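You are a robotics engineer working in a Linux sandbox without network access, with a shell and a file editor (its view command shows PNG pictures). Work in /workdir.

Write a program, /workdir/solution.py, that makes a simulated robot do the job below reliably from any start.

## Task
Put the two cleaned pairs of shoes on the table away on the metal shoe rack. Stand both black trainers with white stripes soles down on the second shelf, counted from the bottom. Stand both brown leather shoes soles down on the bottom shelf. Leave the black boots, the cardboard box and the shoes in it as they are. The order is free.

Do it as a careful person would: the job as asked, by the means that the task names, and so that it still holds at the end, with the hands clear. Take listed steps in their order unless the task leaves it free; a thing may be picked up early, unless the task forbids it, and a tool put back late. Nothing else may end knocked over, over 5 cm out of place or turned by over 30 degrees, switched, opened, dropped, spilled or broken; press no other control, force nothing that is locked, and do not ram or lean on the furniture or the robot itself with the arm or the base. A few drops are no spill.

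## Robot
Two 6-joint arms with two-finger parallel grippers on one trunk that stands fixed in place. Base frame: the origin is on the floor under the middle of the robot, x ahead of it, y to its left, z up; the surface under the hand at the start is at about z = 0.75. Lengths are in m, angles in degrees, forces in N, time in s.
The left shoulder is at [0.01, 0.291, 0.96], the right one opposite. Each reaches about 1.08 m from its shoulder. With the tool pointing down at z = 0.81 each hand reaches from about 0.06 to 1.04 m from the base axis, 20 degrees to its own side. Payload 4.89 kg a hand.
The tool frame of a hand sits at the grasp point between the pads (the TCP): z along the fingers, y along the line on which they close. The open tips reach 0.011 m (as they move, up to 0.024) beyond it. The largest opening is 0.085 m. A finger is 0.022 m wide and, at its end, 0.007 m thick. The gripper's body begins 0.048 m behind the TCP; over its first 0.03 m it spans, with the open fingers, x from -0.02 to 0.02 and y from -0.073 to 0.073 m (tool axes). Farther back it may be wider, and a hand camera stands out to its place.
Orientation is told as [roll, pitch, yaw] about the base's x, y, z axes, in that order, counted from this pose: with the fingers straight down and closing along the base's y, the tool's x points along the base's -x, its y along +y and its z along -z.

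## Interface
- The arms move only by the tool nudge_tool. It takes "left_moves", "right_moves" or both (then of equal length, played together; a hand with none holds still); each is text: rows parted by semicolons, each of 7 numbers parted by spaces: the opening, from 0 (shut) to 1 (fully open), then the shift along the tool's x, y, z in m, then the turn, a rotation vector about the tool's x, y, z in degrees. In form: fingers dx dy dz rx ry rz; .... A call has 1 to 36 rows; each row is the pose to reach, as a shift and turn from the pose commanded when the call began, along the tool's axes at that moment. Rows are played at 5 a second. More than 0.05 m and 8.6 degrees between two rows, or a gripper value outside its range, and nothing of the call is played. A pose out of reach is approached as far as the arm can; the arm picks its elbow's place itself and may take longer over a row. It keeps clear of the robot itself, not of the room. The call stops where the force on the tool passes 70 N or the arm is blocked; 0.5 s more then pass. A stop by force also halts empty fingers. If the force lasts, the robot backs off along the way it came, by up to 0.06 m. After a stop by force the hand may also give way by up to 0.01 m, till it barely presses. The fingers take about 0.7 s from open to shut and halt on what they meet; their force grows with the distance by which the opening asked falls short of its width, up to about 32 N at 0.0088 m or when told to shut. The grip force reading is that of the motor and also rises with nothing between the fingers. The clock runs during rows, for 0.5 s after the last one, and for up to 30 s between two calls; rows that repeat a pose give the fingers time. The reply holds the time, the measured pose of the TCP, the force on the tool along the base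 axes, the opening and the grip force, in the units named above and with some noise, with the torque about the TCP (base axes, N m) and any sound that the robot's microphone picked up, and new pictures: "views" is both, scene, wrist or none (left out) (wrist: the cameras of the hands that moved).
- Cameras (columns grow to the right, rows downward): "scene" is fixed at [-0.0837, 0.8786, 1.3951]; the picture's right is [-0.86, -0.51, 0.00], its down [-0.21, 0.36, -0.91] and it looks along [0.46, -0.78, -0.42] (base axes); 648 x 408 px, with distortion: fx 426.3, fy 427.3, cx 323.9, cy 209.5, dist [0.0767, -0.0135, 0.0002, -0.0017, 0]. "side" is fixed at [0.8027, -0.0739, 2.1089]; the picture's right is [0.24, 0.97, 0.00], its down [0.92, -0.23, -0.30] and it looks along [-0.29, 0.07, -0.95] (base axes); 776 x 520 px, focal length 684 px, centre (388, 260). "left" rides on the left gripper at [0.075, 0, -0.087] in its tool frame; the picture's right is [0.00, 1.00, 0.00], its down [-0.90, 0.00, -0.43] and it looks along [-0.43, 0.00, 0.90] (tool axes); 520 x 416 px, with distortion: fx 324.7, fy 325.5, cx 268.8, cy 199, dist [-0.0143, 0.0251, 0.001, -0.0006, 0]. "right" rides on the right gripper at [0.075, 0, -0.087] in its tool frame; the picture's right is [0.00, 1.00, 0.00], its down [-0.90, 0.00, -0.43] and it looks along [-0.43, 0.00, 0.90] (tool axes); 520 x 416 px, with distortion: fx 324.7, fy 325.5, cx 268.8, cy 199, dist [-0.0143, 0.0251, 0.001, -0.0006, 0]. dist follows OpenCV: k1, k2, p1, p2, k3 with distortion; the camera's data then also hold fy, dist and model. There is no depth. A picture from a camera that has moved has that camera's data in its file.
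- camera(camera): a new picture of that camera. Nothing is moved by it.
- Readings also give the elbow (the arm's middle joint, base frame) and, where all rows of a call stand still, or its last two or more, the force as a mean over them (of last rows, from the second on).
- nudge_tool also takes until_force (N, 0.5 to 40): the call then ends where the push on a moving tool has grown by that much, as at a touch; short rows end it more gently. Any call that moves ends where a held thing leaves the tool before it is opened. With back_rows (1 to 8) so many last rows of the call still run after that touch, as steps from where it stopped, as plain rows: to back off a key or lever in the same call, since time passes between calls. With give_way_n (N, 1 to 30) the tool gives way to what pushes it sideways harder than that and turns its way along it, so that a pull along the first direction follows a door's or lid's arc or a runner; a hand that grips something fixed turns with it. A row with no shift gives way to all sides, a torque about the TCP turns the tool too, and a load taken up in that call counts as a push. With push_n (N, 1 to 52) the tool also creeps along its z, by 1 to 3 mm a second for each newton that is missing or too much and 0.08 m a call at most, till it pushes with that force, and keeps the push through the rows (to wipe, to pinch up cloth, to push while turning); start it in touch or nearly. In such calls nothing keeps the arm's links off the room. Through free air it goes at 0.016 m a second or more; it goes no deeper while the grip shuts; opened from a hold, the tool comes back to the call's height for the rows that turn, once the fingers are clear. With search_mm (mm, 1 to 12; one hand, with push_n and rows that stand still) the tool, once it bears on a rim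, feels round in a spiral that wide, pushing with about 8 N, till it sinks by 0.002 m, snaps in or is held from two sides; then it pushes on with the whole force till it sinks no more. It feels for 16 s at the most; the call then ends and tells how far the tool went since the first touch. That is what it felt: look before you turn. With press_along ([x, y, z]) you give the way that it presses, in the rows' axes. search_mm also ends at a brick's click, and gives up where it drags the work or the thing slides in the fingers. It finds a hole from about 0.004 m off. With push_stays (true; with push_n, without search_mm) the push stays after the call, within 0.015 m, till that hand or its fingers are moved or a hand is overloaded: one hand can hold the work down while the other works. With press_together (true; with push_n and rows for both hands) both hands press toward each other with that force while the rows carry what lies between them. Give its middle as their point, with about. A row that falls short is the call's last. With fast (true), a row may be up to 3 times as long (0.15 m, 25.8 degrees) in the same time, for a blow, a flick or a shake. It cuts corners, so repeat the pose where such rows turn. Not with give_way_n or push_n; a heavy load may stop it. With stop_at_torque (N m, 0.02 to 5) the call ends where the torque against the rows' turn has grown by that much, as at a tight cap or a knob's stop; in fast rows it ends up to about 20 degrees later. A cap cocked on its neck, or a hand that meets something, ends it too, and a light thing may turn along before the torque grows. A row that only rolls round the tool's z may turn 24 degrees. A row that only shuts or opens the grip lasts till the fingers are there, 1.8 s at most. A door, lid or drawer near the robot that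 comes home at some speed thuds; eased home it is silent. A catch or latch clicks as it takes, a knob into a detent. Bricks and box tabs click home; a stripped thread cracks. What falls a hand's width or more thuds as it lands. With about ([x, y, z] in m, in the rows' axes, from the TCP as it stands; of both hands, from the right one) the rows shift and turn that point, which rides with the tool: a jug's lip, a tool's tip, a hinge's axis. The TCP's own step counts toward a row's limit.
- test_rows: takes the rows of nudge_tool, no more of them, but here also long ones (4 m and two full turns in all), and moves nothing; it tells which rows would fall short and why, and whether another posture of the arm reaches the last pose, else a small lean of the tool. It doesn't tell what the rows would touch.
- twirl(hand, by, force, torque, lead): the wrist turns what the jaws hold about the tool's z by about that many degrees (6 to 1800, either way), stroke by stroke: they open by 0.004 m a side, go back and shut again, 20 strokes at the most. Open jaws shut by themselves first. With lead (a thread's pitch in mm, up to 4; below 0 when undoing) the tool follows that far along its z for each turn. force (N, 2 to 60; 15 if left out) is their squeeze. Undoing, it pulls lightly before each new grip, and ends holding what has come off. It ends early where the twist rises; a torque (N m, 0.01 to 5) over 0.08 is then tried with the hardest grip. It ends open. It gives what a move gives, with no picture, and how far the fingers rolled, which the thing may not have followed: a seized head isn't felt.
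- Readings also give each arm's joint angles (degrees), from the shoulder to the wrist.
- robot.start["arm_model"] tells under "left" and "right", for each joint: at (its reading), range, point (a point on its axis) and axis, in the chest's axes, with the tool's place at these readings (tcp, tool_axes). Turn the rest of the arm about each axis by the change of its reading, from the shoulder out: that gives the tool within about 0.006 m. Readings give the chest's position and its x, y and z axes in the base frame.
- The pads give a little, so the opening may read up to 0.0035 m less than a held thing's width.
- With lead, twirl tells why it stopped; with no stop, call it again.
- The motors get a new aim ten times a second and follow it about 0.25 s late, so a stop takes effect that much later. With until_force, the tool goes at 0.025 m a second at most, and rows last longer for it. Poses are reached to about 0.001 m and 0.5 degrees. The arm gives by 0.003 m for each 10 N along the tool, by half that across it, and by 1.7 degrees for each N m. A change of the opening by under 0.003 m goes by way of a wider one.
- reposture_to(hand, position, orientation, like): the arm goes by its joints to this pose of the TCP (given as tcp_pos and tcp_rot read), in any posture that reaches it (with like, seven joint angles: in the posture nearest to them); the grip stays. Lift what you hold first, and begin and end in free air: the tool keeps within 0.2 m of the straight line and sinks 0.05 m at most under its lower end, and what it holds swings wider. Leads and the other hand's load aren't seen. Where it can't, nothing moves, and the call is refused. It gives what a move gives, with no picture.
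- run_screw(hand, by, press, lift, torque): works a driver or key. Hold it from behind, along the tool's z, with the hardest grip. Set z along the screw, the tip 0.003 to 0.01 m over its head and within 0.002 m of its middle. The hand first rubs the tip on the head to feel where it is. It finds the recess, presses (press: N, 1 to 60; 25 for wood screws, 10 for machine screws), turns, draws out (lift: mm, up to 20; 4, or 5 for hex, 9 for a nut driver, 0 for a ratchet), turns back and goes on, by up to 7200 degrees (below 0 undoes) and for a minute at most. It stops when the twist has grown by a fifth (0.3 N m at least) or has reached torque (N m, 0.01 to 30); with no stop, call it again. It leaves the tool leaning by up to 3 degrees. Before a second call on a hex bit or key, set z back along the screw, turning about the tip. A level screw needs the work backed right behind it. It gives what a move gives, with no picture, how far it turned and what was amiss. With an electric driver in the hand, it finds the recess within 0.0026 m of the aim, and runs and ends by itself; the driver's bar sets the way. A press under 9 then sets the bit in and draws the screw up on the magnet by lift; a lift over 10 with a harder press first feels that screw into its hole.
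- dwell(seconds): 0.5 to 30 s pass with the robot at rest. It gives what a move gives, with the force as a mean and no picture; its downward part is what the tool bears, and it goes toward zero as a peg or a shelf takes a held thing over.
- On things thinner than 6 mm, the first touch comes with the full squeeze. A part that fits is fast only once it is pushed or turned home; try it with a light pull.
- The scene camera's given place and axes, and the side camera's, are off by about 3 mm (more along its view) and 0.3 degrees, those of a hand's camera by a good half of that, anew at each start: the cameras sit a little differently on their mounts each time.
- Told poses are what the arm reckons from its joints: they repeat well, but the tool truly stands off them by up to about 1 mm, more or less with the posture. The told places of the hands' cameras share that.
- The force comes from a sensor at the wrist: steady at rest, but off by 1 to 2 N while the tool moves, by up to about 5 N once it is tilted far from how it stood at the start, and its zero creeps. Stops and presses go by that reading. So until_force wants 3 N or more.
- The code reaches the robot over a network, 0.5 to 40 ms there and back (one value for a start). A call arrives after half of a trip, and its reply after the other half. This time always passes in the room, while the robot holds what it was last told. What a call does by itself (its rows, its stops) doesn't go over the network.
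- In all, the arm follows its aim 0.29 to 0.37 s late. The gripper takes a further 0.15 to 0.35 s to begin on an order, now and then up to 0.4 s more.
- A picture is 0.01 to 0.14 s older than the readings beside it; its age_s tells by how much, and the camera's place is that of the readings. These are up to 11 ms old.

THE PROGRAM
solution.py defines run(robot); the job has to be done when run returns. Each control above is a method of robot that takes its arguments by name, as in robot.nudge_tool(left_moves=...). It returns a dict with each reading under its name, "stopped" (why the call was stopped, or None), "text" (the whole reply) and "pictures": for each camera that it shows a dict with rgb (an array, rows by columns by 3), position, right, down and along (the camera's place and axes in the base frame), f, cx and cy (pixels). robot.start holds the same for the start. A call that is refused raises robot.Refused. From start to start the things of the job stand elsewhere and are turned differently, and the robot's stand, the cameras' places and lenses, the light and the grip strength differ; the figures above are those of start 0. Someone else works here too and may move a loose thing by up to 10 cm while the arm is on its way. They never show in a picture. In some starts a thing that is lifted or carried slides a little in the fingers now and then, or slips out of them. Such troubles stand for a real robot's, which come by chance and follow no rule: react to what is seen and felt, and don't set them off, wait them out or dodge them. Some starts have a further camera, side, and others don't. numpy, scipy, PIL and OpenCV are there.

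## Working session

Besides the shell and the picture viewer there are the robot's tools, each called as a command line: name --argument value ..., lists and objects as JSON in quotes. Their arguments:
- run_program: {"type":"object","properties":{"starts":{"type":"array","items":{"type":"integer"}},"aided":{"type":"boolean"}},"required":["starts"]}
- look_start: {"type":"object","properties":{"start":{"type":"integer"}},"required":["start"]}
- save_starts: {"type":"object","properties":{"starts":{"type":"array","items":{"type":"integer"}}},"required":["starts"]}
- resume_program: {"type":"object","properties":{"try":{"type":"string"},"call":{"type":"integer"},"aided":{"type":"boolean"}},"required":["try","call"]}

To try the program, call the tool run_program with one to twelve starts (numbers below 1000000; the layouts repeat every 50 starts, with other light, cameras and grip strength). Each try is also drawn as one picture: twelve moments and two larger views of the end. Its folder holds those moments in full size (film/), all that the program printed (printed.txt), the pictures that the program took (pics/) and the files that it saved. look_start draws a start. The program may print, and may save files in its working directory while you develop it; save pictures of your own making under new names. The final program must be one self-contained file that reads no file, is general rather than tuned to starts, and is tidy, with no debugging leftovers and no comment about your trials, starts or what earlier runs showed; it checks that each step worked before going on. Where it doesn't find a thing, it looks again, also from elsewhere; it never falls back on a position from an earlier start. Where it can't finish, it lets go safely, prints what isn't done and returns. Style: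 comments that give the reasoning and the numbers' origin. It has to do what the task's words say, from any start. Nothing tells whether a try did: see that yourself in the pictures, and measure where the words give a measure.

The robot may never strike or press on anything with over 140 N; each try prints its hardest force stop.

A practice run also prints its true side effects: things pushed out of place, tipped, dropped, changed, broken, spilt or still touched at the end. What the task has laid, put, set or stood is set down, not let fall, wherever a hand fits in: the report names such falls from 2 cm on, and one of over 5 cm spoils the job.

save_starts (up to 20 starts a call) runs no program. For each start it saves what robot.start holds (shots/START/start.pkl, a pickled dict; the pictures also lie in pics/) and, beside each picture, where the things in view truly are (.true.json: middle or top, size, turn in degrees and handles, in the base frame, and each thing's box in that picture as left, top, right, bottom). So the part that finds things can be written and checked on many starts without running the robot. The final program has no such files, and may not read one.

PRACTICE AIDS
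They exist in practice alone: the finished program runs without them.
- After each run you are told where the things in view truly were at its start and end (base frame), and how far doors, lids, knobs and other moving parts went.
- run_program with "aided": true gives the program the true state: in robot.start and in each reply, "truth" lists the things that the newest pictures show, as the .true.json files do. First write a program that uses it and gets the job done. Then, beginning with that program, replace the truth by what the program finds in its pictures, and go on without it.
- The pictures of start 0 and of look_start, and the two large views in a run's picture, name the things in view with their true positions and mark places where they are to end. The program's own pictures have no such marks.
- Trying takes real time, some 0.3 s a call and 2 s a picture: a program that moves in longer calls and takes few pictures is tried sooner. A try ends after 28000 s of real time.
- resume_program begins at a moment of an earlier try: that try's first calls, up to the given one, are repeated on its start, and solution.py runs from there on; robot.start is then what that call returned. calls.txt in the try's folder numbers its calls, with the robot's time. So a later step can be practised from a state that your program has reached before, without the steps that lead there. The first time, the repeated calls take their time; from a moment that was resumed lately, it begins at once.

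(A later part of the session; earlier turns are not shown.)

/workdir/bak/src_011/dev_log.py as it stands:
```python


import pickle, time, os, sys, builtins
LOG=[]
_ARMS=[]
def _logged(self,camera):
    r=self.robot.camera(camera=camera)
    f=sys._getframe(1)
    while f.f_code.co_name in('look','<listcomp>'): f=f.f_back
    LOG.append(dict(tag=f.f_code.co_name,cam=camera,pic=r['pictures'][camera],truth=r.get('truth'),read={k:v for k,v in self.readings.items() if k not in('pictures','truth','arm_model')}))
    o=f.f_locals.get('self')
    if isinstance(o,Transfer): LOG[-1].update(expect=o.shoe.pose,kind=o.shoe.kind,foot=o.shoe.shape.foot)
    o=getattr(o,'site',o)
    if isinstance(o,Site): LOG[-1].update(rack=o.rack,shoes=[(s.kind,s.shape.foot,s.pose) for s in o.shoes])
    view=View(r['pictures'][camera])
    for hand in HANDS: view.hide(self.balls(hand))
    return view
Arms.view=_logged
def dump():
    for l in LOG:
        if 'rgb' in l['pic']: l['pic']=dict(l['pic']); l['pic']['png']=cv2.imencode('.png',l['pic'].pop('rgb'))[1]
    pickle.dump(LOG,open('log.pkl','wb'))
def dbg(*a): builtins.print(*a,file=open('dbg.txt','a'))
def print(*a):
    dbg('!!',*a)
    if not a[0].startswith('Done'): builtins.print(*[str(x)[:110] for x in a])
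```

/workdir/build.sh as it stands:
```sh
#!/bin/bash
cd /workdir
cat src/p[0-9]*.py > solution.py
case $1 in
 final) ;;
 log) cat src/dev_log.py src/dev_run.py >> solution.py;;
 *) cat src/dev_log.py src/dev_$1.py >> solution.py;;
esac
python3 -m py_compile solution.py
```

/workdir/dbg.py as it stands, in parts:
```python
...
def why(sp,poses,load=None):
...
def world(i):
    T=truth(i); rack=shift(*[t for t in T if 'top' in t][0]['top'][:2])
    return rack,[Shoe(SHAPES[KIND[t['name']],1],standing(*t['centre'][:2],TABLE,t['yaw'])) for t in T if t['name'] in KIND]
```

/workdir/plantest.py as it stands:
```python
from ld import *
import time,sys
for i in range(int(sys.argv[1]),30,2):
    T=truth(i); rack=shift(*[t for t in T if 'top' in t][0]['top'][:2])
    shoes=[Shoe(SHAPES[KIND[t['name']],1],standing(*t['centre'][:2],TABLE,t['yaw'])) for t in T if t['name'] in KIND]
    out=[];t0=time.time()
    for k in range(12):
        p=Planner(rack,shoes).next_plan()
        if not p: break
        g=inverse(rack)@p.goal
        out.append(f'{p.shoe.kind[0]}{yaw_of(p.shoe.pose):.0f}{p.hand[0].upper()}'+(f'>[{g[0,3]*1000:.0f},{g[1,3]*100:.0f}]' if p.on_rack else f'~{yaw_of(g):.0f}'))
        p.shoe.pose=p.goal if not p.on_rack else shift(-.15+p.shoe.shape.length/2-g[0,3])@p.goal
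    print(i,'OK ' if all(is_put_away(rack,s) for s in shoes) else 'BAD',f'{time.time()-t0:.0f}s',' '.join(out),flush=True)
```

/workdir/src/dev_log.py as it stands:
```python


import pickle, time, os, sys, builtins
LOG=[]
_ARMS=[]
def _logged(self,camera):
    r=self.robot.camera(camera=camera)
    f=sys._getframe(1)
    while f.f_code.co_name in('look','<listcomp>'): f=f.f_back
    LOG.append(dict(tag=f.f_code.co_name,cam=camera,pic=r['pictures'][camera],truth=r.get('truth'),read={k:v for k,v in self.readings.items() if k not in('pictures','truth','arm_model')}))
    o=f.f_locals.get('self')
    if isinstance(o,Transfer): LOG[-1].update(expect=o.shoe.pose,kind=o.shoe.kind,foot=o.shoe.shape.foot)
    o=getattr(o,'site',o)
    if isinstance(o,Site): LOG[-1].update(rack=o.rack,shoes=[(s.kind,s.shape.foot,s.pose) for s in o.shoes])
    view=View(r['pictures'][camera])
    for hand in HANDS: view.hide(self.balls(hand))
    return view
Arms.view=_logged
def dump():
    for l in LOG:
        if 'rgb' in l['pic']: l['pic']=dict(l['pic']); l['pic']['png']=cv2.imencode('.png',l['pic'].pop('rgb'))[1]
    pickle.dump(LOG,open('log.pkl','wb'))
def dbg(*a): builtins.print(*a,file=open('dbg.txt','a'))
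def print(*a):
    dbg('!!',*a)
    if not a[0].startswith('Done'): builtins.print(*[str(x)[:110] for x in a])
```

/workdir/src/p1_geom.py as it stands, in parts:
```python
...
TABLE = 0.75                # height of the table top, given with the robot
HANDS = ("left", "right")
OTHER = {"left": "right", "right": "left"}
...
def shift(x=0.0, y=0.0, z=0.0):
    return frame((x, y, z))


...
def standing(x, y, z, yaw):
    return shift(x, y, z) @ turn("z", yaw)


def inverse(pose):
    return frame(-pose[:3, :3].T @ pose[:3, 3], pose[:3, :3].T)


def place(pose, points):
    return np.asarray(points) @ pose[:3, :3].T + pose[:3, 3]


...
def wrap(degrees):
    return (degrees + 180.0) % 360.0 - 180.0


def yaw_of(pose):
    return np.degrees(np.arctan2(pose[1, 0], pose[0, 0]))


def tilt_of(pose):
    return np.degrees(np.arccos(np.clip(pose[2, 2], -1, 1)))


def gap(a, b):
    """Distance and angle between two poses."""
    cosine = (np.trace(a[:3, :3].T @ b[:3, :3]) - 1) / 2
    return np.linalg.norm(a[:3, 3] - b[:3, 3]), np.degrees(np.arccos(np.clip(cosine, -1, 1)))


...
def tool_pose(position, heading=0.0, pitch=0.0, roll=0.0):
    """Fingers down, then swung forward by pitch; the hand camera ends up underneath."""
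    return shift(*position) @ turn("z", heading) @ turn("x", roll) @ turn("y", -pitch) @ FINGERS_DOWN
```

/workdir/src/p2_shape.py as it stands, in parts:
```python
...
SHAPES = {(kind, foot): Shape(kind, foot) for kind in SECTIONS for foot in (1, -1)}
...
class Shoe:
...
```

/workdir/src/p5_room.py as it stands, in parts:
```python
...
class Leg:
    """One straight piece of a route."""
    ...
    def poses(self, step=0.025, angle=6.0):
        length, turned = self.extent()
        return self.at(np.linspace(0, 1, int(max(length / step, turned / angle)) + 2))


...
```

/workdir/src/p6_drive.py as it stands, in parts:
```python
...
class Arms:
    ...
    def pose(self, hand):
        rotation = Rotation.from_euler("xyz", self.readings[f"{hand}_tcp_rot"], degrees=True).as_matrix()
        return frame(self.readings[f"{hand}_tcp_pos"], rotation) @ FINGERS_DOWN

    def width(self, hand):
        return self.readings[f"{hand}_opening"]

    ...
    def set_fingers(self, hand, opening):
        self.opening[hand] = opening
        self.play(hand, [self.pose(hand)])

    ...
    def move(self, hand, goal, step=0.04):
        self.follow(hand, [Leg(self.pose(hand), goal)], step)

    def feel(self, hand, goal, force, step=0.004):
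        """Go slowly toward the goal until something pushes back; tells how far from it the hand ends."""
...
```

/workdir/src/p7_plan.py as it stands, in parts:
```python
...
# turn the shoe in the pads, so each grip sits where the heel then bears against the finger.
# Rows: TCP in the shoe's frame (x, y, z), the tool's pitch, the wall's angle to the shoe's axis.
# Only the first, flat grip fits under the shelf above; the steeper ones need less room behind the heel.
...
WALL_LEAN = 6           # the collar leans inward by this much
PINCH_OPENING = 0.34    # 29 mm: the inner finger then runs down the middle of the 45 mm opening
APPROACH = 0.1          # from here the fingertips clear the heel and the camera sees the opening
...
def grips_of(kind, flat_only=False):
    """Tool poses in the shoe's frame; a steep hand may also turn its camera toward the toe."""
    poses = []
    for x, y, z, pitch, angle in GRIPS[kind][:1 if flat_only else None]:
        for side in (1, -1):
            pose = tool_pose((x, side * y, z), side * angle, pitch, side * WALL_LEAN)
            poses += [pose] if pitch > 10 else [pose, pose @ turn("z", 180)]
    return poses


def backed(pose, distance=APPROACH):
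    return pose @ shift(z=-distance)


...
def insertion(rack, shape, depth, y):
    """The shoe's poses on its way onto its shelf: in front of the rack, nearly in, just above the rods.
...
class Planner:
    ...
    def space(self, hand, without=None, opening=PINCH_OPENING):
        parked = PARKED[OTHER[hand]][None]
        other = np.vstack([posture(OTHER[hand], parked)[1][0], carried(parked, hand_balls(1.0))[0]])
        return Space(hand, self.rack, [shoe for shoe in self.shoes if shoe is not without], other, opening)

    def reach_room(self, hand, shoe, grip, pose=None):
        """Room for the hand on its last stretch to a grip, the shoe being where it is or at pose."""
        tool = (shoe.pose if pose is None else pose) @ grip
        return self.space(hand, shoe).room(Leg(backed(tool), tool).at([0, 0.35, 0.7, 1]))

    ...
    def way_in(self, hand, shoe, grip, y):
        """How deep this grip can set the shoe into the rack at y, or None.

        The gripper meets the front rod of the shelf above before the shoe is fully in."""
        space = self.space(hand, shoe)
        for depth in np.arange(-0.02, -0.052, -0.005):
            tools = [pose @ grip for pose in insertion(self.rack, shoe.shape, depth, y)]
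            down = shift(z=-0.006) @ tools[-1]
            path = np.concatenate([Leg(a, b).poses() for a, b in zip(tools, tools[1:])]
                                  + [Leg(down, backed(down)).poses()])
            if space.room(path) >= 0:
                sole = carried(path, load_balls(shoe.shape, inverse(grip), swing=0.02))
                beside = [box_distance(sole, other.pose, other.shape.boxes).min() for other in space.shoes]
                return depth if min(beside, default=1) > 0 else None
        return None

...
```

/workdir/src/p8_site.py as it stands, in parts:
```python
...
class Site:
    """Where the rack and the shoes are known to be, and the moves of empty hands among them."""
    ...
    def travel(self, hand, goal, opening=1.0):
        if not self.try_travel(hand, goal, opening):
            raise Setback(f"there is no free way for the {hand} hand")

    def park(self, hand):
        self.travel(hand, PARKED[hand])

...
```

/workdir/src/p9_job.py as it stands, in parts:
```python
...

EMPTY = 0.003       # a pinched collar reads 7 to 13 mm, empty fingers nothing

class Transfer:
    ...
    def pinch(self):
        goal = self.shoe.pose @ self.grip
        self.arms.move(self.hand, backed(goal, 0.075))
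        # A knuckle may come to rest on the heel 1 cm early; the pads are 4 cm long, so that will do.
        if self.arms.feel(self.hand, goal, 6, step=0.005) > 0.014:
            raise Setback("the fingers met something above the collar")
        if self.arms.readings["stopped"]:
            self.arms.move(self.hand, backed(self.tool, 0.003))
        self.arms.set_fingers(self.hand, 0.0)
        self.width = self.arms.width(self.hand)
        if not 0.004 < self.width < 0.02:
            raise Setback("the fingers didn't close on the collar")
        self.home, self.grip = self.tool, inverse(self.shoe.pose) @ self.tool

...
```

run_program --starts '[2]' --aided true

```text
start 2: the program ran to its end; ended at 398 s after 308 calls; force stops 0; side effects: none; picture: runs/012_start2/film.png
truly, at the start (base frame, m): black trainer middle [0.773, 0.135, 0.811], turned -76.0 degrees; second rack shelf top [0.998, -0.027, 1.046], turned -90.0 degrees; black trainer middle [0.512, 0.324, 0.811], turned 112.0 degrees; leather shoe middle [0.54, -0.151, 0.792], turned 0.0 degrees; bottom rack shelf top [0.998, -0.027, 0.871], turned -90.0 degrees; leather shoe middle [0.695, -0.252, 0.792], turned 0.0 degrees
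truly, at the end (base frame, m): black trainer middle [0.773, 0.135, 0.811], turned -76.0 degrees; second rack shelf top [0.998, -0.027, 1.046], turned -90.0 degrees; black trainer middle [0.512, 0.324, 0.811], turned 112.0 degrees; leather shoe middle [0.533, -0.152, 0.792], turned 1.0 degrees; bottom rack shelf top [0.998, -0.027, 0.871], turned -90.0 degrees; leather shoe middle [0.695, -0.252, 0.792], turned 0.0 degrees
```

```bash
cd /workdir && cat runs/012_start2/dbg.txt
```

```text
1 {} short9 [-74.  26.  71.] F [ 0.4 -0.2  0.3] M [-0.01  0.07  0.01] moved [0. 0.] 0
1 {'x': -0.06} short7 [-65.  25.  69.] F [-0.3 -0.1 -0.5] M [ 0.01 -0.07  0.  ] moved [-1.  0.] 0
1 {'x': -0.053} short4 [-56.  26.  67.] F [ 0.8  0.4 -0.4] M [-0.01  0.   -0.01] moved [ 0. -2.] 1
1 {'y': 0.029} short6 [-72.  29.  68.] F [0.8 0.8 0.7] M [-0.06  0.16 -0.07] moved [ 0. -0.] 0
1 {'y': 0.032} short-2 [-66.  33.  62.] F [0.9 1.3 0.9] M [-0.11  0.05 -0.07] moved [-1.  0.] 0
1 {'y': 0.023} short14 [-77.  22.  74.] F [ 1.  -0.1  1. ] M [ 0.01 -0.01  0.06] moved [ 0. -0.] 0
1 {'yaw': 3} short14 [-77.  24.  74.] F [ 0.7 -0.6  0.6] M [0.02 0.14 0.07] moved [ 0. -0.] 0
1 {'yaw': -9} short16 [-79.  26.  75.] F [ 0.4 -0.   0.6] M [-0.01  0.03  0.03] moved [ 0. -0.] 0
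1 {'yaw': -15} short18 [-81.  28.  77.] F [ 1.1 -0.6 -0.1] M [ 0.01 -0.07  0.14] moved [-1.  0.] 0
1 {'roll': 0} short-7 [-63.  26.  60.] F [0.2 0.9 0.1] M [-0.07  0.03 -0.08] moved [-0. -2.] 1
1 {'roll': 12} short23 [-84.  23.  81.] F [-0.4  0.3  0.4] M [-0.07 -0.03 -0.06] moved [0. 0.] 0
1 {'op': 0.26} short2 [-69.  26.  66.] F [0.4 0.2 0.6] M [-0.04  0.1  -0.02] moved [0. 0.] 0
1 {'op': 0.2} short-1 [-67.  27.  63.] F [ 0.4 -0.1  0.3] M [0.04 0.09 0.01] moved [-0. -2.] 1
1 {'p': 40} short7 [-72.  26.  69.] F [0.6 0.3 2.1] M [-0.03  0.11  0.03] moved [ 0. -0.] 0
1 {'p': 35} short4 [-70.  25.  68.] F [0.  0.3 0.3] M [-0.03  0.01 -0.03] moved [ 0. -0.] 0
1 {'x': -0.06, 'op': 0.26} short2 [-61.  26.  66.] F [1.3 0.2 0.5] M [-0.    0.12  0.  ] moved [ 0. -0.] 0
1 {'x': -0.06, 'y': 0.029} short2 [-61.  29.  66.] F [1.8 0.7 0.4] M [-0.04  0.08 -0.02] moved [ 0. -0.] 0
1 {'x': -0.06, 'yaw': -9} short0 [-60.  27.  64.] F [-0.1 -0.8  0.5] M [0.07 0.06 0.08] moved [-0. -1.] 0
1 {'x': -0.06, 'roll': 0} short-4 [-58.  26.  61.] F [ 0.3 -0.2 -0.1] M [0.03 0.03 0.05] moved [ 0. -1.] 1
-1 {} short4 [-71. -26.  67.] F [-0.1  0.5 -0.1] M [-0.09 -0.02 -0.08] moved [-1.  0.] 0
-1 {'x': -0.06} short1 [-60. -26.  65.] F [-0.3 -0.8  0.9] M [ 0.06 -0.    0.01] moved [ 0. -0.] 0
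-1 {'x': -0.053} short-3 [-51. -27.  63.] F [ 0.3 -1.4  2.5] M [ 0.1   0.09 -0.01] moved [0. 2.] -1
-1 {'y': 0.029} short0 [-68. -29.  65.] F [-0.  -0.8  0.6] M [0.09 0.05 0.06] moved [ 0. -0.] 0
-1 {'y': 0.032} short-5 [-64. -32.  61.] F [1.2 1.2 1.4] M [-0.04  0.04 -0.09] moved [ 0. -0.] 0
-1 {'y': 0.023} short11 [-75. -23.  72.] F [ 0.9 -0.5 -0.1] M [0.04 0.05 0.04] moved [ 0. -0.] 0
-1 {'yaw': 3} short12 [-75. -24.  73.] F [ 0.5 -0.3  0.4] M [ 0.07 -0.    0.01] moved [ 0. -0.] 0
-1 {'yaw': -9} short11 [-75. -26.  72.] F [2.2 0.6 1.6] M [-0.01  0.16 -0.13] moved [-1.  0.] 0
-1 {'yaw': -15} short21 [-83. -28.  78.] F [0.3 1.1 0.6] M [-0.08  0.04 -0.1 ] moved [ 0. -0.] 0
-1 {'roll': 0} short-7 [-63. -26.  59.] F [ 0.3 -0.3 -0.3] M [ 0.02 -0.04 -0.04] moved [ 0. -0.] 0
-1 {'roll': 12} short25 [-85. -23.  81.] F [1.2 0.3 0.6] M [ 0.07 -0.02 -0.03] moved [-1.  0.] 0
-1 {'op': 0.26} short-3 [-65. -27.  62.] F [ 0.3 -0.9  1.5] M [ 0.02  0.04 -0.04] moved [0. 2.] -1
-1 {'op': 0.2} short-2 [-66. -26.  64.] F [ 0.9 -0.9  0.6] M [0.11 0.16 0.12] moved [0. 0.] 0
-1 {'p': 40} short2 [-69. -26.  65.] F [ 0.7 -0.2  0.7] M [0.04 0.17 0.02] moved [0. 0.] 0
-1 {'p': 35} short-2 [-67. -26.  62.] F [-0.2  0.5 -0.6] M [-0.04 -0.05 -0.04] moved [0. 0.] 0
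-1 {'x': -0.06, 'op': 0.26} short-1 [-60. -26.  63.] F [-0.1 -0.6 -0.1] M [ 0.06 -0.06  0.05] moved [0. 0.] 0
-1 {'x': -0.06, 'y': 0.029} short-2 [-58. -29.  63.] F [-0.3 -0.6  0.8] M [ 0.09 -0.05  0.03] moved [0. 0.] 0
-1 {'x': -0.06, 'yaw': -9} short-7 [-55. -26.  60.] F [-0.4 -0.6 -0.2] M [ 0.08 -0.05  0.04] moved [-1.  1.] -1
-1 {'x': -0.06, 'roll': 0} short-7 [-54. -25.  59.] F [-0.1  0.1 -0.7] M [-0.03 -0.06 -0.01] moved [0. 1.] 0
```

```bash
cd /workdir
cat > src/dev_exp.py <<'E'
KIND={'black trainer':'trainer','leather shoe':'leather'}
def tshoes(truth): return [(Shoe(SHAPES[KIND[t['name']],1],standing(t['centre'][0],t['centre'][1],TABLE,t['yaw'])),t) for t in truth if t['name'] in KIND]
def show(t):
    L,W,H=t['size']; T=np.radians(t['tilt']); e=t['foot_top_z'][1]-t['foot_top_z'][0]-H*np.cos(T)
    a=np.linspace(0,np.pi/2 if t['tilt']>40 else np.arctan2(L,W),50); k=np.argmin(abs(L*np.sin(T)*np.sin(a)+W*np.sin(T)*np.cos(a)-e))
    return f"p{t['tilt']*np.sin(a[k]):.0f} r{t['tilt']*np.cos(a[k]):.0f}"
def run(robot):
    site=Site(robot); arms=site.arms; h='right'
    T=robot.camera(camera='scene')['truth']+robot.start['truth']
    site.rack=shift(*[t for t in T if t['name']=='bottom rack shelf'][0]['top'][:2])
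    site.shoes=list({tuple(s.pose[:2,3]):s for s,t in tshoes(T)}.values())
    shoe=min((s for s in site.shoes if s.kind=='leather'),key=lambda s:s.pose[0,3]); HOME=shoe.pose
    site.park('left')
    def see():
        for cam in (h,'scene'):
            c=[x for x in tshoes(robot.camera(camera=cam)['truth']) if x[0].kind=='leather' and gap(x[0].pose,shoe.pose)[0]<.07]
            if c: return c[0]
    site.travel(h,backed(shoe.pose@tool_pose((-.068,.026,.064),0,45)),.34); shoe.pose=see()[0].pose
    V=[(-.068,.026,.064,-3,6,.34),(-.065,.027,.061,-3,0,.34),(-.062,.029,.061,-3,2,.31),(-.060,.028,.058,-4,0,.31),(-.060,.030,.060,-6,3,.31)]
    for side in (1,-1):
      for v in V:
        x,y,z,yaw,roll,op=v; g=tool_pose((x,side*y,z),side*yaw,45,side*roll); w=0
        for weak in (0,.0022):
            arms.opening[h]=op; arms.move(h,backed(shoe.pose@g,.05)); P=shoe.pose
            s=arms.feel(h,P@g,6,step=.004)
            if arms.readings['stopped']: arms.move(h,backed(arms.pose(h),.002))
            arms.set_fingers(h,(w-weak)/.085 if weak else 0); t0=arms.pose(h)
            if not weak: w=arms.width(h)
            out=f'{side} {v if not weak else "   weak"} short{s*1000:.0f} w{arms.width(h)*1000:.1f} g{arms.readings[h+"_grip_force"]}'
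            try: arms.move(h,shift(z=.04)@t0,step=.025)
            except Setback: out+=' LEFT'
            q,t=see(); d=(np.array(t['centre'])-place(P,(0,0,.042+.04)))@P[:3,:3]*1000
            out+=f' up: w{arms.width(h)*1000:.1f} d{d.round()} yaw{wrap(t["yaw"]-yaw_of(P)):.0f} {show(t)}'
            G=HOME@inverse(P)@t0 if arms.width(h)>.003 and not weak else t0
            arms.move(h,shift(z=.03)@G)
            s=arms.feel(h,shift(z=-.015)@G,7,step=.003); arms.set_fingers(h,op); arms.move(h,backed(arms.pose(h),.07),step=.02)
            shoe.pose=see()[0].pose; d=inverse(G@inverse(t0)@P)@shoe.pose
            dbg(out,f'down{(s-.015)*1000:.0f} moved',(d[:2,3]*1000).round(),round(yaw_of(d)))
E
./build.sh exp
```

```text
(no output)
```

run_program --starts '[2]' --aided true

```text
start 2: the program ran to its end; ended at 303 s after 207 calls; force stops 0; side effects: none; picture: runs/013_start2/film.png
truly, at the start (base frame, m): black trainer middle [0.773, 0.135, 0.811], turned -76.0 degrees; second rack shelf top [0.998, -0.027, 1.046], turned -90.0 degrees; black trainer middle [0.512, 0.324, 0.811], turned 112.0 degrees; leather shoe middle [0.54, -0.151, 0.792], turned 0.0 degrees; bottom rack shelf top [0.998, -0.027, 0.871], turned -90.0 degrees; leather shoe middle [0.695, -0.252, 0.792], turned 0.0 degrees
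truly, at the end (base frame, m): black trainer middle [0.773, 0.135, 0.811], turned -76.0 degrees; second rack shelf top [0.998, -0.027, 1.046], turned -90.0 degrees; black trainer middle [0.512, 0.324, 0.811], turned 112.0 degrees; leather shoe middle [0.544, -0.161, 0.792], turned -1.0 degrees; bottom rack shelf top [0.998, -0.027, 0.871], turned -90.0 degrees; leather shoe middle [0.695, -0.257, 0.792], turned 4.0 degrees
```

```bash
cd /workdir && cat runs/013_start2/dbg.txt
```

```text
1 (-0.068, 0.026, 0.064, -3, 6, 0.34) short9 w9.6 g25.3 up: w9.6 d[ 0. -1.  2.] yaw2 p0 r5 down0 moved [ 1. -1.] 1
1    weak short12 w10.2 g9.1 up: w9.9 d[-2. -1. -8.] yaw1 p5 r4 down2 moved [-0. -1.] 0
1 (-0.065, 0.027, 0.061, -3, 0, 0.34) short1 w14.4 g25.9 up: w13.4 d[ 2. -2.  5.] yaw3 p2 r8 down1 moved [-0. -4.] 0
1    weak short1 w16.0 g9.6 up: w15.7 d[ 0. -5.  0.] yaw0 p1 r2 down0 moved [ 1. -4.] -1
1 (-0.062, 0.029, 0.061, -3, 2, 0.31) short1 w14.4 g25.5 up: w14.4 d[1. 1. 3.] yaw3 p0 r6 down0 moved [1. 1.] 1
1    weak short1 w16.3 g10.3 up: w14.7 d[ 2. -0.  0.] yaw2 p1 r4 down2 moved [-0. -1.] 0
1 (-0.06, 0.028, 0.058, -4, 0, 0.31) short1 w17.3 g25.9 up: w15.7 d[ 1. -3.  3.] yaw0 p0 r5 down1 moved [-1. -3.] -1
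1    weak short0 w17.3 g5.0 up: w17.6 d[-1. -4. -2.] yaw-2 p1 r0 down0 moved [-1. -4.] -2
1 (-0.06, 0.03, 0.06, -6, 3, 0.31) short1 w14.7 g25.5 up: w14.7 d[ 1. -1.  2.] yaw1 p0 r5 down0 moved [ 0. -1.] -2
1    weak short1 w16.3 g10.9 up: w15.4 d[0. 0. 0.] yaw1 p1 r5 down1 moved [-1. -1.] -1
-1 (-0.068, 0.026, 0.064, -3, 6, 0.34) short2 w10.9 g25.6 up: w9.9 d[ 2. -7.  2.] yaw-4 p2 r4 down2 moved [ 1. -6.] -3
-1    weak short4 w11.2 g6.2 up: w11.5 d[ 0. -4. -8.] yaw-1 p5 r2 down3 moved [ 1. -4.] -3
-1 (-0.065, 0.027, 0.061, -3, 0, 0.34) short1 w12.5 g25.8 up: w11.2 d[ 3. -6.  5.] yaw-5 p2 r8 down2 moved [ 2. -4.] -2
-1    weak short1 w13.4 g7.2 up: w13.1 d[ 1. -5. -1.] yaw-2 p1 r0 down0 moved [ 1. -3.] -1
-1 (-0.062, 0.029, 0.061, -3, 2, 0.31) short0 w12.2 g25.8 up: w11.2 d[ 3. -8.  3.] yaw-5 p2 r6 down1 moved [ 3. -7.] -3
-1    weak short1 w13.1 g8.7 up: w12.8 d[ 2. -7.  0.] yaw-2 p1 r3 down0 moved [ 3. -7.] -3
-1 (-0.06, 0.028, 0.058, -4, 0, 0.31) short0 w12.8 g26.0 up: w12.5 d[ 2. -5.  1.] yaw-2 p0 r4 down0 moved [ 0. -3.] 0
-1    weak short1 w13.4 g7.2 up: w13.1 d[ 1. -3. -1.] yaw0 p1 r0 down0 moved [ 1. -2.] 0
-1 (-0.06, 0.03, 0.06, -6, 3, 0.31) short1 w12.2 g25.8 up: w11.2 d[ 2. -7.  3.] yaw-2 p1 r5 down1 moved [ 2. -6.] -1
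-1    weak short1 w13.1 g7.9 up: w12.8 d[ 1. -5. -1.] yaw1 p1 r1 down-0 moved [ 2. -4.] 0
```

```bash
cd /workdir
python3 - <<'E'
s=open('/workdir/src/dev_exp.py').read()
s=s[:s.index('def run(robot):')]+'''
def run(robot):
    site=Site(robot); arms=site.arms
    T=robot.camera(camera='scene')['truth']+robot.start['truth']
    site.rack=shift(*[t for t in T if t['name']=='bottom rack shelf'][0]['top'][:2])
    site.shoes=list({tuple(s.pose[:2,3]):s for s,t in tshoes(T)}.values())
    for h,kind,V in (('left','trainer',[(-.072,.028,.093,44,-4,6),(-.068,.030,.086,44,-4,2),(-.064,.030,.083,44,-5,1),(-.1,.028,.09,10,2,6),(-.095,.030,.082,10,2,2),(-.1,.030,.083,0,4,2)]),
                     ('right','leather',[(-.075,.026,.059,20,-4,6),(-.072,.028,.055,20,-4,2),(-.088,.026,.061,4,0,6),(-.085,.028,.056,4,0,2)])):
      shoe=min((s for s in site.shoes if s.kind==kind),key=lambda s:abs(yaw_of(s.pose))); HOME=shoe.pose; op=.34; H=.061 if kind=='trainer' else .042
      site.park(OTHER[h])
      def see():
        for cam in (h,'scene'):
            c=[x for x in tshoes(robot.camera(camera=cam)['truth']) if x[0].kind==kind and gap(x[0].pose,shoe.pose)[0]<.105]
            if c: return min(c,key=lambda x:gap(x[0].pose,shoe.pose)[0])
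      site.travel(h,backed(shoe.pose@tool_pose(V[0][:3],0,V[0][3])),.34); shoe.pose=see()[0].pose
      for n,v in enumerate(V):
        x,y,z,p,yaw,roll=v; w=0
        for side,weak in ((1,0),(1,.0022),(-1,0)):
            g=tool_pose((x,side*y,z),side*yaw,p,side*roll)
            arms.opening[h]=op; arms.move(h,backed(shoe.pose@g,.09)); shoe.pose=P=see()[0].pose; arms.move(h,backed(P@g,.06))
            s=arms.feel(h,P@g,6,step=.004)
            if arms.readings['stopped']: arms.move(h,backed(arms.pose(h),.002))
            arms.set_fingers(h,(w-weak)/.085 if weak else 0); t0=arms.pose(h)
            if not weak: w=arms.width(h)
            out=f'{side} {v if not weak and side>0 else "   "} short{s*1000:.0f} w{arms.width(h)*1000:.1f} g{arms.readings[h+"_grip_force"]}'
            try: arms.move(h,shift(z=.04)@t0,step=.025)
            except Setback: out+=' LEFT'
            q,t=see(); d=(np.array(t['centre'])-place(P,(0,0,H+.04)))@P[:3,:3]*1000
            out+=f' up: w{arms.width(h)*1000:.1f} d{d.round()} yaw{wrap(t["yaw"]-yaw_of(P)):.0f} {show(t)}'
            G=HOME@inverse(P)@t0 if arms.width(h)>.003 and not weak else t0
            arms.move(h,shift(z=.035)@G)
            s=arms.feel(h,shift(z=-.015)@G,7,step=.003); arms.set_fingers(h,op); arms.move(h,backed(arms.pose(h),.09),step=.02)
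            shoe.pose=G@inverse(t0)@P
            dbg(out,f'down{(s-.015)*1000:.0f}')
'''
open('/workdir/src/dev_exp.py','w').write(s)
E
./build.sh exp
```

```text
(no output)
```

run_program --starts '[11]' --aided true

```text
start 11: the program crashed; ended at 3 s after 2 calls; force stops 0; side effects: none; picture: runs/014_start11/film.png
truly, at the start (base frame, m): black trainer middle [0.773, 0.135, 0.811], turned -76.0 degrees; second rack shelf top [0.998, -0.027, 1.046], turned -90.0 degrees; black trainer middle [0.535, 0.229, 0.811], turned 0.0 degrees; leather shoe middle [0.542, -0.014, 0.792], turned -71.0 degrees; bottom rack shelf top [0.998, -0.027, 0.871], turned -90.0 degrees; leather shoe middle [0.695, -0.252, 0.792], turned 0.0 degrees
truly, at the end (base frame, m): black trainer middle [0.773, 0.135, 0.811], turned -76.0 degrees; second rack shelf top [0.998, -0.027, 1.046], turned -90.0 degrees; black trainer middle [0.535, 0.229, 0.811], turned 0.0 degrees; leather shoe middle [0.542, -0.014, 0.792], turned -71.0 degrees; bottom rack shelf top [0.998, -0.027, 0.871], turned -90.0 degrees; leather shoe middle [0.695, -0.252, 0.792], turned 0.0 degrees
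Traceback (most recent call last):
  File "solution.py", line 1411, in run
    site.travel(h,backed(shoe.pose@tool_pose(V[0][:3],0,V[0][3])),.34); shoe.pose=see()[0].pose
    ~~~~~~~~~~~^^^^^^^^^^^^^^^^^^^^^^^^^^^^^^^^^^^^^^^^^^^^^^^^^^^^^^^
  File "solution.py", line 1077, in travel
    raise Setback(f"there is no free way for the {hand} hand")
<run_path>.Setback: there is no free way for the left hand
```

```bash
cd /workdir && cat runs/014_start11/dbg.txt
```

```text
cat: runs/014_start11/dbg.txt: No such file or directory
```

```bash
cd /workdir && cat > t.py <<'E'
from dbg import *
rack,shoes=world(11); P=Planner(rack,shoes)
s=min((s for s in shoes if s.kind=='trainer'),key=lambda s:abs(yaw_of(s.pose)))
for h in HANDS: print(h,why(P.space(h),backed(s.pose@tool_pose((-.072,.028,.093),0,44))))
for i in range(30):
    rack,shoes=world(i); P=Planner(rack,shoes)
    for s in shoes:
        if s.kind=='trainer' and min(P.reach_room('left',s,g) for g in grips_of('trainer',True))>0.012: print(i,s.pose[:2,3],round(yaw_of(s.pose)))
E
python3 t.py
```

```text
left joint [  9.  -4. 162. 202.  96.   7.]
right ['-0.042 other ', '0.01 trainer0 hand[0.    0.021 0.011]']
1 [0.53  0.296] 38
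2 [0.512 0.324] 112
3 [0.475 0.208] 50
9 [0.677 0.15 ] 84
11 [0.535 0.229] 0
14 [0.553 0.299] 71
16 [0.485 0.283] 86
19 [0.461 0.215] 115
20 [0.533 0.137] -48
22 [0.43  0.196] -93
23 [0.54  0.099] 9
27 [0.487 0.063] 85
29 [0.705 0.194] 79
29 [0.519 0.38 ] -58
```

run_program --starts '[23]' --aided true

```text
start 23: the program crashed; ended at 422 s after 273 calls; force stops 0; side effects: none; picture: runs/015_start23/film.png
truly, at the start (base frame, m): black trainer middle [0.773, 0.185, 0.811], turned -76.0 degrees; second rack shelf top [0.998, 0.023, 1.046], turned -90.0 degrees; black trainer middle [0.54, 0.099, 0.811], turned 9.0 degrees; leather shoe middle [0.551, -0.076, 0.792], turned -178.0 degrees; bottom rack shelf top [0.998, 0.023, 0.871], turned -90.0 degrees; leather shoe middle [0.695, -0.202, 0.792], turned 0.0 degrees
truly, at the end (base frame, m): black trainer middle [0.773, 0.185, 0.811], turned -76.0 degrees; second rack shelf top [0.998, 0.023, 1.046], turned -90.0 degrees; black trainer middle [0.542, 0.097, 0.811], turned 7.0 degrees; leather shoe middle [0.551, -0.076, 0.792], turned -178.0 degrees; bottom rack shelf top [0.998, 0.023, 0.871], turned -90.0 degrees; leather shoe middle [0.684, -0.194, 0.792], turned 3.0 degrees; cream charging lead middle [0.895, -0.152, 0.85]
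Traceback (most recent call last):
  File "solution.py", line 1427, in run
    arms.move(h,shift(z=.035)@G)
    ~~~~~~~~~^^^^^^^^^^^^^^^^^^^
  File "solution.py", line 839, in move
    self.follow(hand, [Leg(self.pose(hand), goal)], step)
    ~~~~~~~~~~~^^^^^^^^^^^^^^^^^^^^^^^^^^^^^^^^^^^^^^^^^^
  File "solution.py", line 833, in follow
    raise Setback(f"the {hand} arm was stopped: {stopped}")
<run_path>.Setback: the right arm was stopped: stopped in row 2 (right hand): the held thing left the tool; the commanded pose is now the measured one
```

```bash
cd /workdir && cat runs/015_start23/dbg.txt
```

```text
1 (-0.072, 0.028, 0.093, 44, -4, 6) short1 w11.9 g26.0 up: w11.9 d[-0. -2. -2.] yaw2 p2 r2 down0
1     short1 w11.9 g6.9 up: w11.9 d[ 1. -1. -3.] yaw2 p2 r1 down0
-1     short1 w9.5 g26.3 up: w9.5 d[ 1. -3.  1.] yaw-3 p1 r3 down0
1 (-0.068, 0.03, 0.086, 44, -4, 2) short0 w14.3 g25.6 up: w14.0 d[ 1. -1.  1.] yaw2 p0 r4 down0
1     short0 w15.0 g9.9 up: w14.0 d[ 1. -2. -1.] yaw2 p1 r4 down14
-1     short0 w10.9 g25.4 up: w10.9 d[ 2. -4.  3.] yaw-4 p0 r5 down0
1 (-0.064, 0.03, 0.083, 44, -5, 1) short1 w16.4 g26.0 up: w15.0 d[-0. -3.  2.] yaw1 p0 r5 down1
1     short1 w17.1 g8.1 up: w15.7 d[ 1. -2. -7.] yaw1 p3 r4 down5
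-1     short1 w11.9 g26.1 up: w11.9 d[ 2. -4.  3.] yaw-4 p0 r6 down0
1 (-0.1, 0.028, 0.09, 10, 2, 6) short1 w9.1 g26.2 up: w9.1 d[ 1. -2. -1.] yaw1 p0 r1 down-0
1     short1 w9.5 g8.5 up: w9.5 d[ -2.  -5. -10.] yaw0 p6 r2 down1
-1     short1 w9.1 g25.9 up: w9.1 d[ 1. -1. -1.] yaw-2 p0 r1 down0
1 (-0.095, 0.03, 0.082, 10, 2, 2) short0 w10.5 g25.5 up: w10.1 d[ -0.  -2. -12.] yaw2 p7 r5 down3
1     short1 w11.5 g9.2 up: w10.5 d[ -3.  -8. -15.] yaw-2 p10 r5 down2
-1     short0 w10.1 g25.2 up: w10.1 d[ 2. -2. -5.] yaw-3 p5 r2 down21
1 (-0.1, 0.03, 0.083, 0, 4, 2) short1 w10.5 g25.6 up: w10.5 d[ 2.  1. -3.] yaw3 p3 r5 down4
1     short1 w10.9 g7.0 up: w10.5 d[ -2.  -3. -15.] yaw1 p9 r4 down2
-1     short1 w10.1 g25.6 up: w10.1 d[ 3. -5. -2.] yaw-4 p3 r4 down4
1 (-0.075, 0.026, 0.059, 20, -4, 6) short1 w9.5 g25.7 up: w9.5 d[ 0.  0. -1.] yaw0 p1 r0 down0
1     short1 w10.1 g8.0 up: w10.1 d[ -2.   1. -15.] yaw1 p10 r6 down2
-1     short1 w10.9 g26.1 up: w10.9 d[-2.  6. -8.] yaw2 p8 r3 down3
1 (-0.072, 0.028, 0.055, 20, -4, 2) short1 w10.1 g25.7 up: w10.1 d[-0.  1.  1.] yaw0 p0 r3 down-0
1     short1 w10.9 g8.4 up: w10.5 d[ -1.   1. -17.] yaw1 p10 r8 down1
-1     short1 w11.5 g25.7 up: w11.5 d[-3.  7.  2.] yaw3 p0 r4 down-0
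```

```bash
cd /workdir
python3 - <<'E'
s=open('/workdir/src/p7_plan.py').read()
old=s[s.index("# Rows: TCP in the shoe's frame"):s.index("PINCH_OPENING = 0.34")]
new='''# Rows: TCP in the shoe's frame (x, y, z), the tool's pitch, the wall's angle to the shoe's axis, and how
# far the tool leans inward with the wall. A deep grip can't lean much: a knuckle would meet the far rim.
# Only the first, flat grip fits under the shelf above; the steeper ones need less room behind the heel.
GRIPS = {"trainer": [(-0.068, 0.029, 0.087, 44, -4, 3), (-0.100, 0.028, 0.089, 10, 2, 6),
                     (-0.105, 0.028, 0.089, 0, 4, 6)],
         "leather": [(-0.062, 0.028, 0.060, 45, -4, 1), (-0.072, 0.028, 0.055, 20, -4, 2),
                     (-0.088, 0.027, 0.060, 4, 0, 4)]}
'''
s=s.replace(old,new).replace("for x, y, z, pitch, angle in GRIPS","for x, y, z, pitch, angle, lean in GRIPS").replace("side * WALL_LEAN","side * lean")
open('/workdir/src/p7_plan.py','w').write(s)
s=open('/workdir/src/p9_job.py').read()
s=s.replace("0.004 < self.width < 0.02:","0.004 < self.width < 0.022:").replace("a pinched collar reads 7 to 13 mm","a pinched collar reads 8 to 17 mm")
open('/workdir/src/p9_job.py','w').write(s)
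s=open('/workdir/plantest.py').read()
s=s.replace("else f'~{yaw_of(g):.0f}'","else f'~{yaw_of(g):.0f}(P{180-tilt_of(p.grip):.0f})'")
open('/workdir/plantest.py','w').write(s)
E
(python3 plantest.py 0 > p0.txt & python3 plantest.py 1 > p1.txt; wait; cat p0.txt p1.txt)
```

```text
Still running in the background as job /tmp/bash_jobs.1000/3b24d58b5eff (pid 4462).
```

```bash
cd /workdir; cat p0.txt p1.txt; ps aux | grep plantest | head
```

```text
0 BAD 226s t-76L~40(P6) t146L>[-50,19] t40R>[-50,3]
2 BAD 270s t112L>[-50,19] t-76L~0(P6) t0L>[-50,3]
4 BAD 186s t-90L~0(P6) t0L>[-50,19] t-158L~0(P12) t0L>[-50,3]
6 BAD 283s t-100L>[-50,19] t-76R~0(P6) t0L>[-50,3]
8 BAD 294s t156L~-60(P12) t-60L>[-50,19] t-76L~0(P6) t0L>[-50,3]
10 BAD 314s t98L>[-50,19] t-76R~0(P6) t0L>[-50,3]
1 BAD 345s t38L>[-50,19] t-76L~0(P6) t0L>[-50,3]
3 BAD 249s t50L>[-50,19] t-76R~0(P6) t0L>[-50,3]
5 BAD 242s t-97L>[-50,19] t-76L~0(P6) t0L>[-50,3]
7 BAD 268s t127R>[-50,3] t-76L~0(P6) t0L>[-50,19]
9 BAD 230s t72L>[-50,19] t84L>[-50,3]
11 BAD 313s t0L>[-50,19] t-76L~0(P6) t0L>[-50,3]
agent     4582  0.0  0.0   4320  2632 ?        S    16:22   0:00 grep plantest
```

```bash
cd /workdir && kill -- -$(cat /tmp/bash_jobs.1000/3b24d58b5eff/pid); cat > t.py <<'E'
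from dbg import *
rack,shoes=world(2); P=Planner(rack,[])
for kind,y,h in (('leather',-.04,'right'),('trainer',.19,'left')):
  sh=SHAPES[kind,1]
  for g in ([(-.068,.026,.064,45,-3,6),(-.062,.028,.060,45,-4,1),(-.064,.028,.060,47,-4,1),(-.064,.028,.060,49,-4,1)] if kind=='leather' else [(-.072,.028,.093,44,-4,6),(-.068,.029,.087,44,-4,3),(-.068,.029,.087,47,-4,3)]):
    G=tool_pose(g[:3],g[4],g[3],g[5]); print(kind,g)
    for depth in (-.04,-.05,-.06):
        tools=[p@G for p in insertion(rack,sh,depth,y)]; down=shift(z=-.006)@tools[-1]
        print('   ',depth,[why(P.space(h),x)[0][:9] for x in (Leg(tools[0],tools[1]).poses(),Leg(tools[1],tools[2]).poses(),Leg(down,backed(down)).poses())],why(P.space(h),Leg(tools[1],tools[2]).poses())[0][9:])
E
timeout 100 python3 t.py
```

```text
leather (-0.068, 0.026, 0.064, 45, -3, 6)
    -0.04 ['0.034 F4 ', '-0.006 F4', '-0.005 F4']  hand[-0.043  0.    -0.092]
    -0.05 ['0.043 F4 ', '0.004 F4 ', '0.005 F4 '] hand[-0.043  0.    -0.092]
    -0.06 ['0.051 F4 ', '0.014 F4 ', '0.015 F4 '] hand[-0.043  0.    -0.092]
leather (-0.062, 0.028, 0.06, 45, -4, 1)
    -0.04 ['0.034 F4 ', '-0.012 F4', '-0.009 F4']  hand[-0.043  0.    -0.092]
    -0.05 ['0.041 F4 ', '-0.002 F4', '-0.0 F4 h']  hand[-0.043  0.    -0.092]
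    -0.06 ['0.049 F4 ', '0.008 F4 ', '0.009 F4 '] hand[-0.043  0.    -0.092]
leather (-0.064, 0.028, 0.06, 47, -4, 1)
    -0.04 ['0.036 F4 ', '-0.006 F4', '-0.004 F4']  hand[-0.043  0.    -0.092]
    -0.05 ['0.044 F4 ', '0.003 F4 ', '0.005 F4 '] hand[-0.043  0.    -0.092]
    -0.06 ['0.052 F4 ', '0.013 F4 ', '0.015 F4 '] hand[-0.043  0.    -0.092]
leather (-0.064, 0.028, 0.06, 49, -4, 1)
    -0.04 ['0.037 F4 ', '-0.003 F4', '-0.0 F4 h']  hand[-0.043  0.    -0.092]
    -0.05 ['0.045 F4 ', '0.007 F4 ', '0.009 F4 '] hand[-0.043  0.    -0.092]
    -0.06 ['0.053 F4 ', '0.017 F4 ', '0.018 F4 '] hand[-0.043  0.    -0.092]
trainer (-0.072, 0.028, 0.093, 44, -4, 6)
    -0.04 ['0.033 F5 ', '0.005 F5 ', '0.001 F5 '] hand[-0.043  0.    -0.092]
    -0.05 ['0.042 F5 ', '0.012 F5 ', '0.01 F5 h'] hand[-0.043  0.    -0.092]
    -0.06 ['0.05 F7 h', '0.021 F5 ', '0.019 F5 '] hand[-0.043  0.    -0.092]
trainer (-0.068, 0.029, 0.087, 44, -4, 3)
    -0.04 ['0.033 F7 ', '-0.002 F5', '-0.006 F5']  hand[-0.043  0.    -0.092]
    -0.05 ['0.04 F7 h', '0.006 F5 ', '0.003 F5 '] hand[-0.043  0.    -0.092]
    -0.06 ['0.046 F7 ', '0.015 F5 ', '0.013 F5 '] hand[-0.043  0.    -0.092]
trainer (-0.068, 0.029, 0.087, 47, -4, 3)
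    -0.04 ['0.034 F7 ', '0.001 F5 ', '-0.002 F5'] hand[-0.043  0.    -0.092]
    -0.05 ['0.041 F7 ', '0.01 F5 h', '0.008 F5 '] and[-0.043  0.    -0.092]
    -0.06 ['0.047 F7 ', '0.019 F5 ', '0.018 F5 '] hand[-0.043  0.    -0.092]
```

```bash
cd /workdir && sed -i 's/for depth in np.arange(-0.02, -0.052, -0.005):/for depth in np.arange(-0.04, -0.062, -0.005):       # farther out, the front rod would miss the heel/' src/p7_plan.py && (timeout 400 python3 plantest.py 0 > p0.txt & timeout 400 python3 plantest.py 1 > p1.txt; wait; cat p0.txt p1.txt)
```

```text
0 OK  3s l0R>[-55,-4] t146L~0(P12) l-111R>[-60,-21] t0R>[-50,3] t-76R~0(P12) t0L>[-50,19]
2 OK  2s t112L>[-50,19] l0R>[-55,-4] l0R>[-55,-21] t-76L~0(P6) t0L>[-50,3]
4 OK  5s l0R>[-55,-4] l0R>[-55,12] t-158L~0(P12) t0R>[-50,3] t-90L~0(P12) t0L>[-50,19]
6 OK  1s l0R>[-55,-4] t-100L>[-50,19] l0R>[-55,-21] t-76R~0(P6) t0L>[-50,3]
8 OK  3s l-64R>[-55,-4] l0R>[-55,12] t156L~-60(P12) t-60L>[-50,19] t-76L~0(P6) t0L>[-50,3]
10 OK  1s l0R>[-55,-4] t98L>[-50,19] l0R>[-55,-21] t-76R~0(P6) t0L>[-50,3]
12 OK  2s l-7R>[-55,-4] l0R>[-55,12] t-157L~-60(P6) t-60L>[-50,19] t-76L~0(P6) t0L>[-50,3]
14 OK  2s t71L>[-50,19] l0R>[-55,-4] l177R~0(P20) l0R>[-55,-21] t-89L~0(P6) t0L>[-50,3]
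16 OK  1s t86L>[-50,19] l4R>[-55,-4] l0R>[-55,-21] t-76L~0(P6) t0L>[-50,3]
18 OK  2s t162R>[-50,3] l89R~0(P20) l0R>[-55,-21] l0R>[-60,-6] t-76L~0(P6) t0L>[-50,19]
20 OK  2s t-48L>[-50,19] l0R>[-55,-4] l0R>[-55,-21] t-91L~-20(P6) t-20L>[-50,3]
22 OK  0s t-93L>[-50,19] l0R>[-55,-4] l0R>[-55,-21] t102L>[-50,3]
24 OK  2s t-107L>[-50,19] l99R>[-55,-4] l-6R>[-55,-21] t-76L~0(P6) t0L>[-50,3]
26 OK  2s t148L>[-50,19] l-129L>[-55,-4] l0R>[-55,-21] t-76L~0(P6) t0L>[-50,3]
28 OK  1s l0R>[-55,-4] l113R>[-55,12] t93R>[-50,3] t-94L~0(P12) t0L>[-50,19]
1 OK  1s t38L>[-50,19] l-84L>[-55,-4] l0R>[-55,-21] t-76L~0(P6) t0L>[-50,3]
3 OK  1s t50L>[-50,19] l0R>[-55,-4] l121R>[-55,-21] t-76R~0(P6) t0L>[-50,3]
5 OK  1s t-97L>[-50,19] l0R>[-55,-4] l0R>[-55,-21] t-76L~0(P6) t0L>[-50,3]
7 OK  2s t127R>[-50,3] l0R>[-55,-21] l0R>[-60,-6] t-76L~0(P6) t0L>[-50,19]
9 OK  0s t72L>[-50,19] l0R>[-55,-4] l0R>[-55,-21] t84L>[-50,3]
11 OK  2s t0L>[-50,19] l-71R>[-55,-4] l0R>[-55,-21] t-76L~0(P6) t0L>[-50,3]
13 OK  2s l0R>[-55,-4] l0R>[-55,12] t-36L~0(P12) t0R>[-50,3] t-76L~0(P6) t0L>[-50,19]
15 OK  2s l-86R>[-55,-4] l0R>[-55,12] t-137L~-60(P12) t-60L>[-50,19] t-76L~0(P6) t0L>[-50,3]
17 OK  2s l88R~0(P20) l0R>[-55,-4] l0L>[-55,12] t-2L~-60(P6) t-60L>[-50,19] t-76R~0(P12) t0L>[-50,3]
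19 OK  2s t115L>[-50,19] l0R>[-55,-4] l-22R>[-55,-21] t-76L~0(P6) t0L>[-50,3]
21 OK  1s t-94L>[-50,19] l0R>[-55,-4] l178R~0(P20) l0R>[-55,-21] t85L>[-50,3]
23 OK  2s t9L>[-50,19] l0R>[-55,-4] l-178R~0(P20) l0R>[-55,-21] t-76L~0(P6) t0L>[-50,3]
25 OK  2s t126L>[-50,19] l0R>[-55,-4] l0R>[-55,-21] t-76L~0(P6) t0L>[-50,3]
27 OK  1s t85L>[-50,19] l90R~0(P20) l0R>[-55,-4] l0R>[-55,-21] t-91L~0(P12) t0L>[-50,3]
29 OK  1s t-58L>[-50,19] t79L>[-50,3] l90R~0(P20) l0R>[-55,-21] l0R>[-60,-6]
```

```bash
cd /workdir && ./build.sh log && cp -r src bak/src_016
```

```text
(no output)
```

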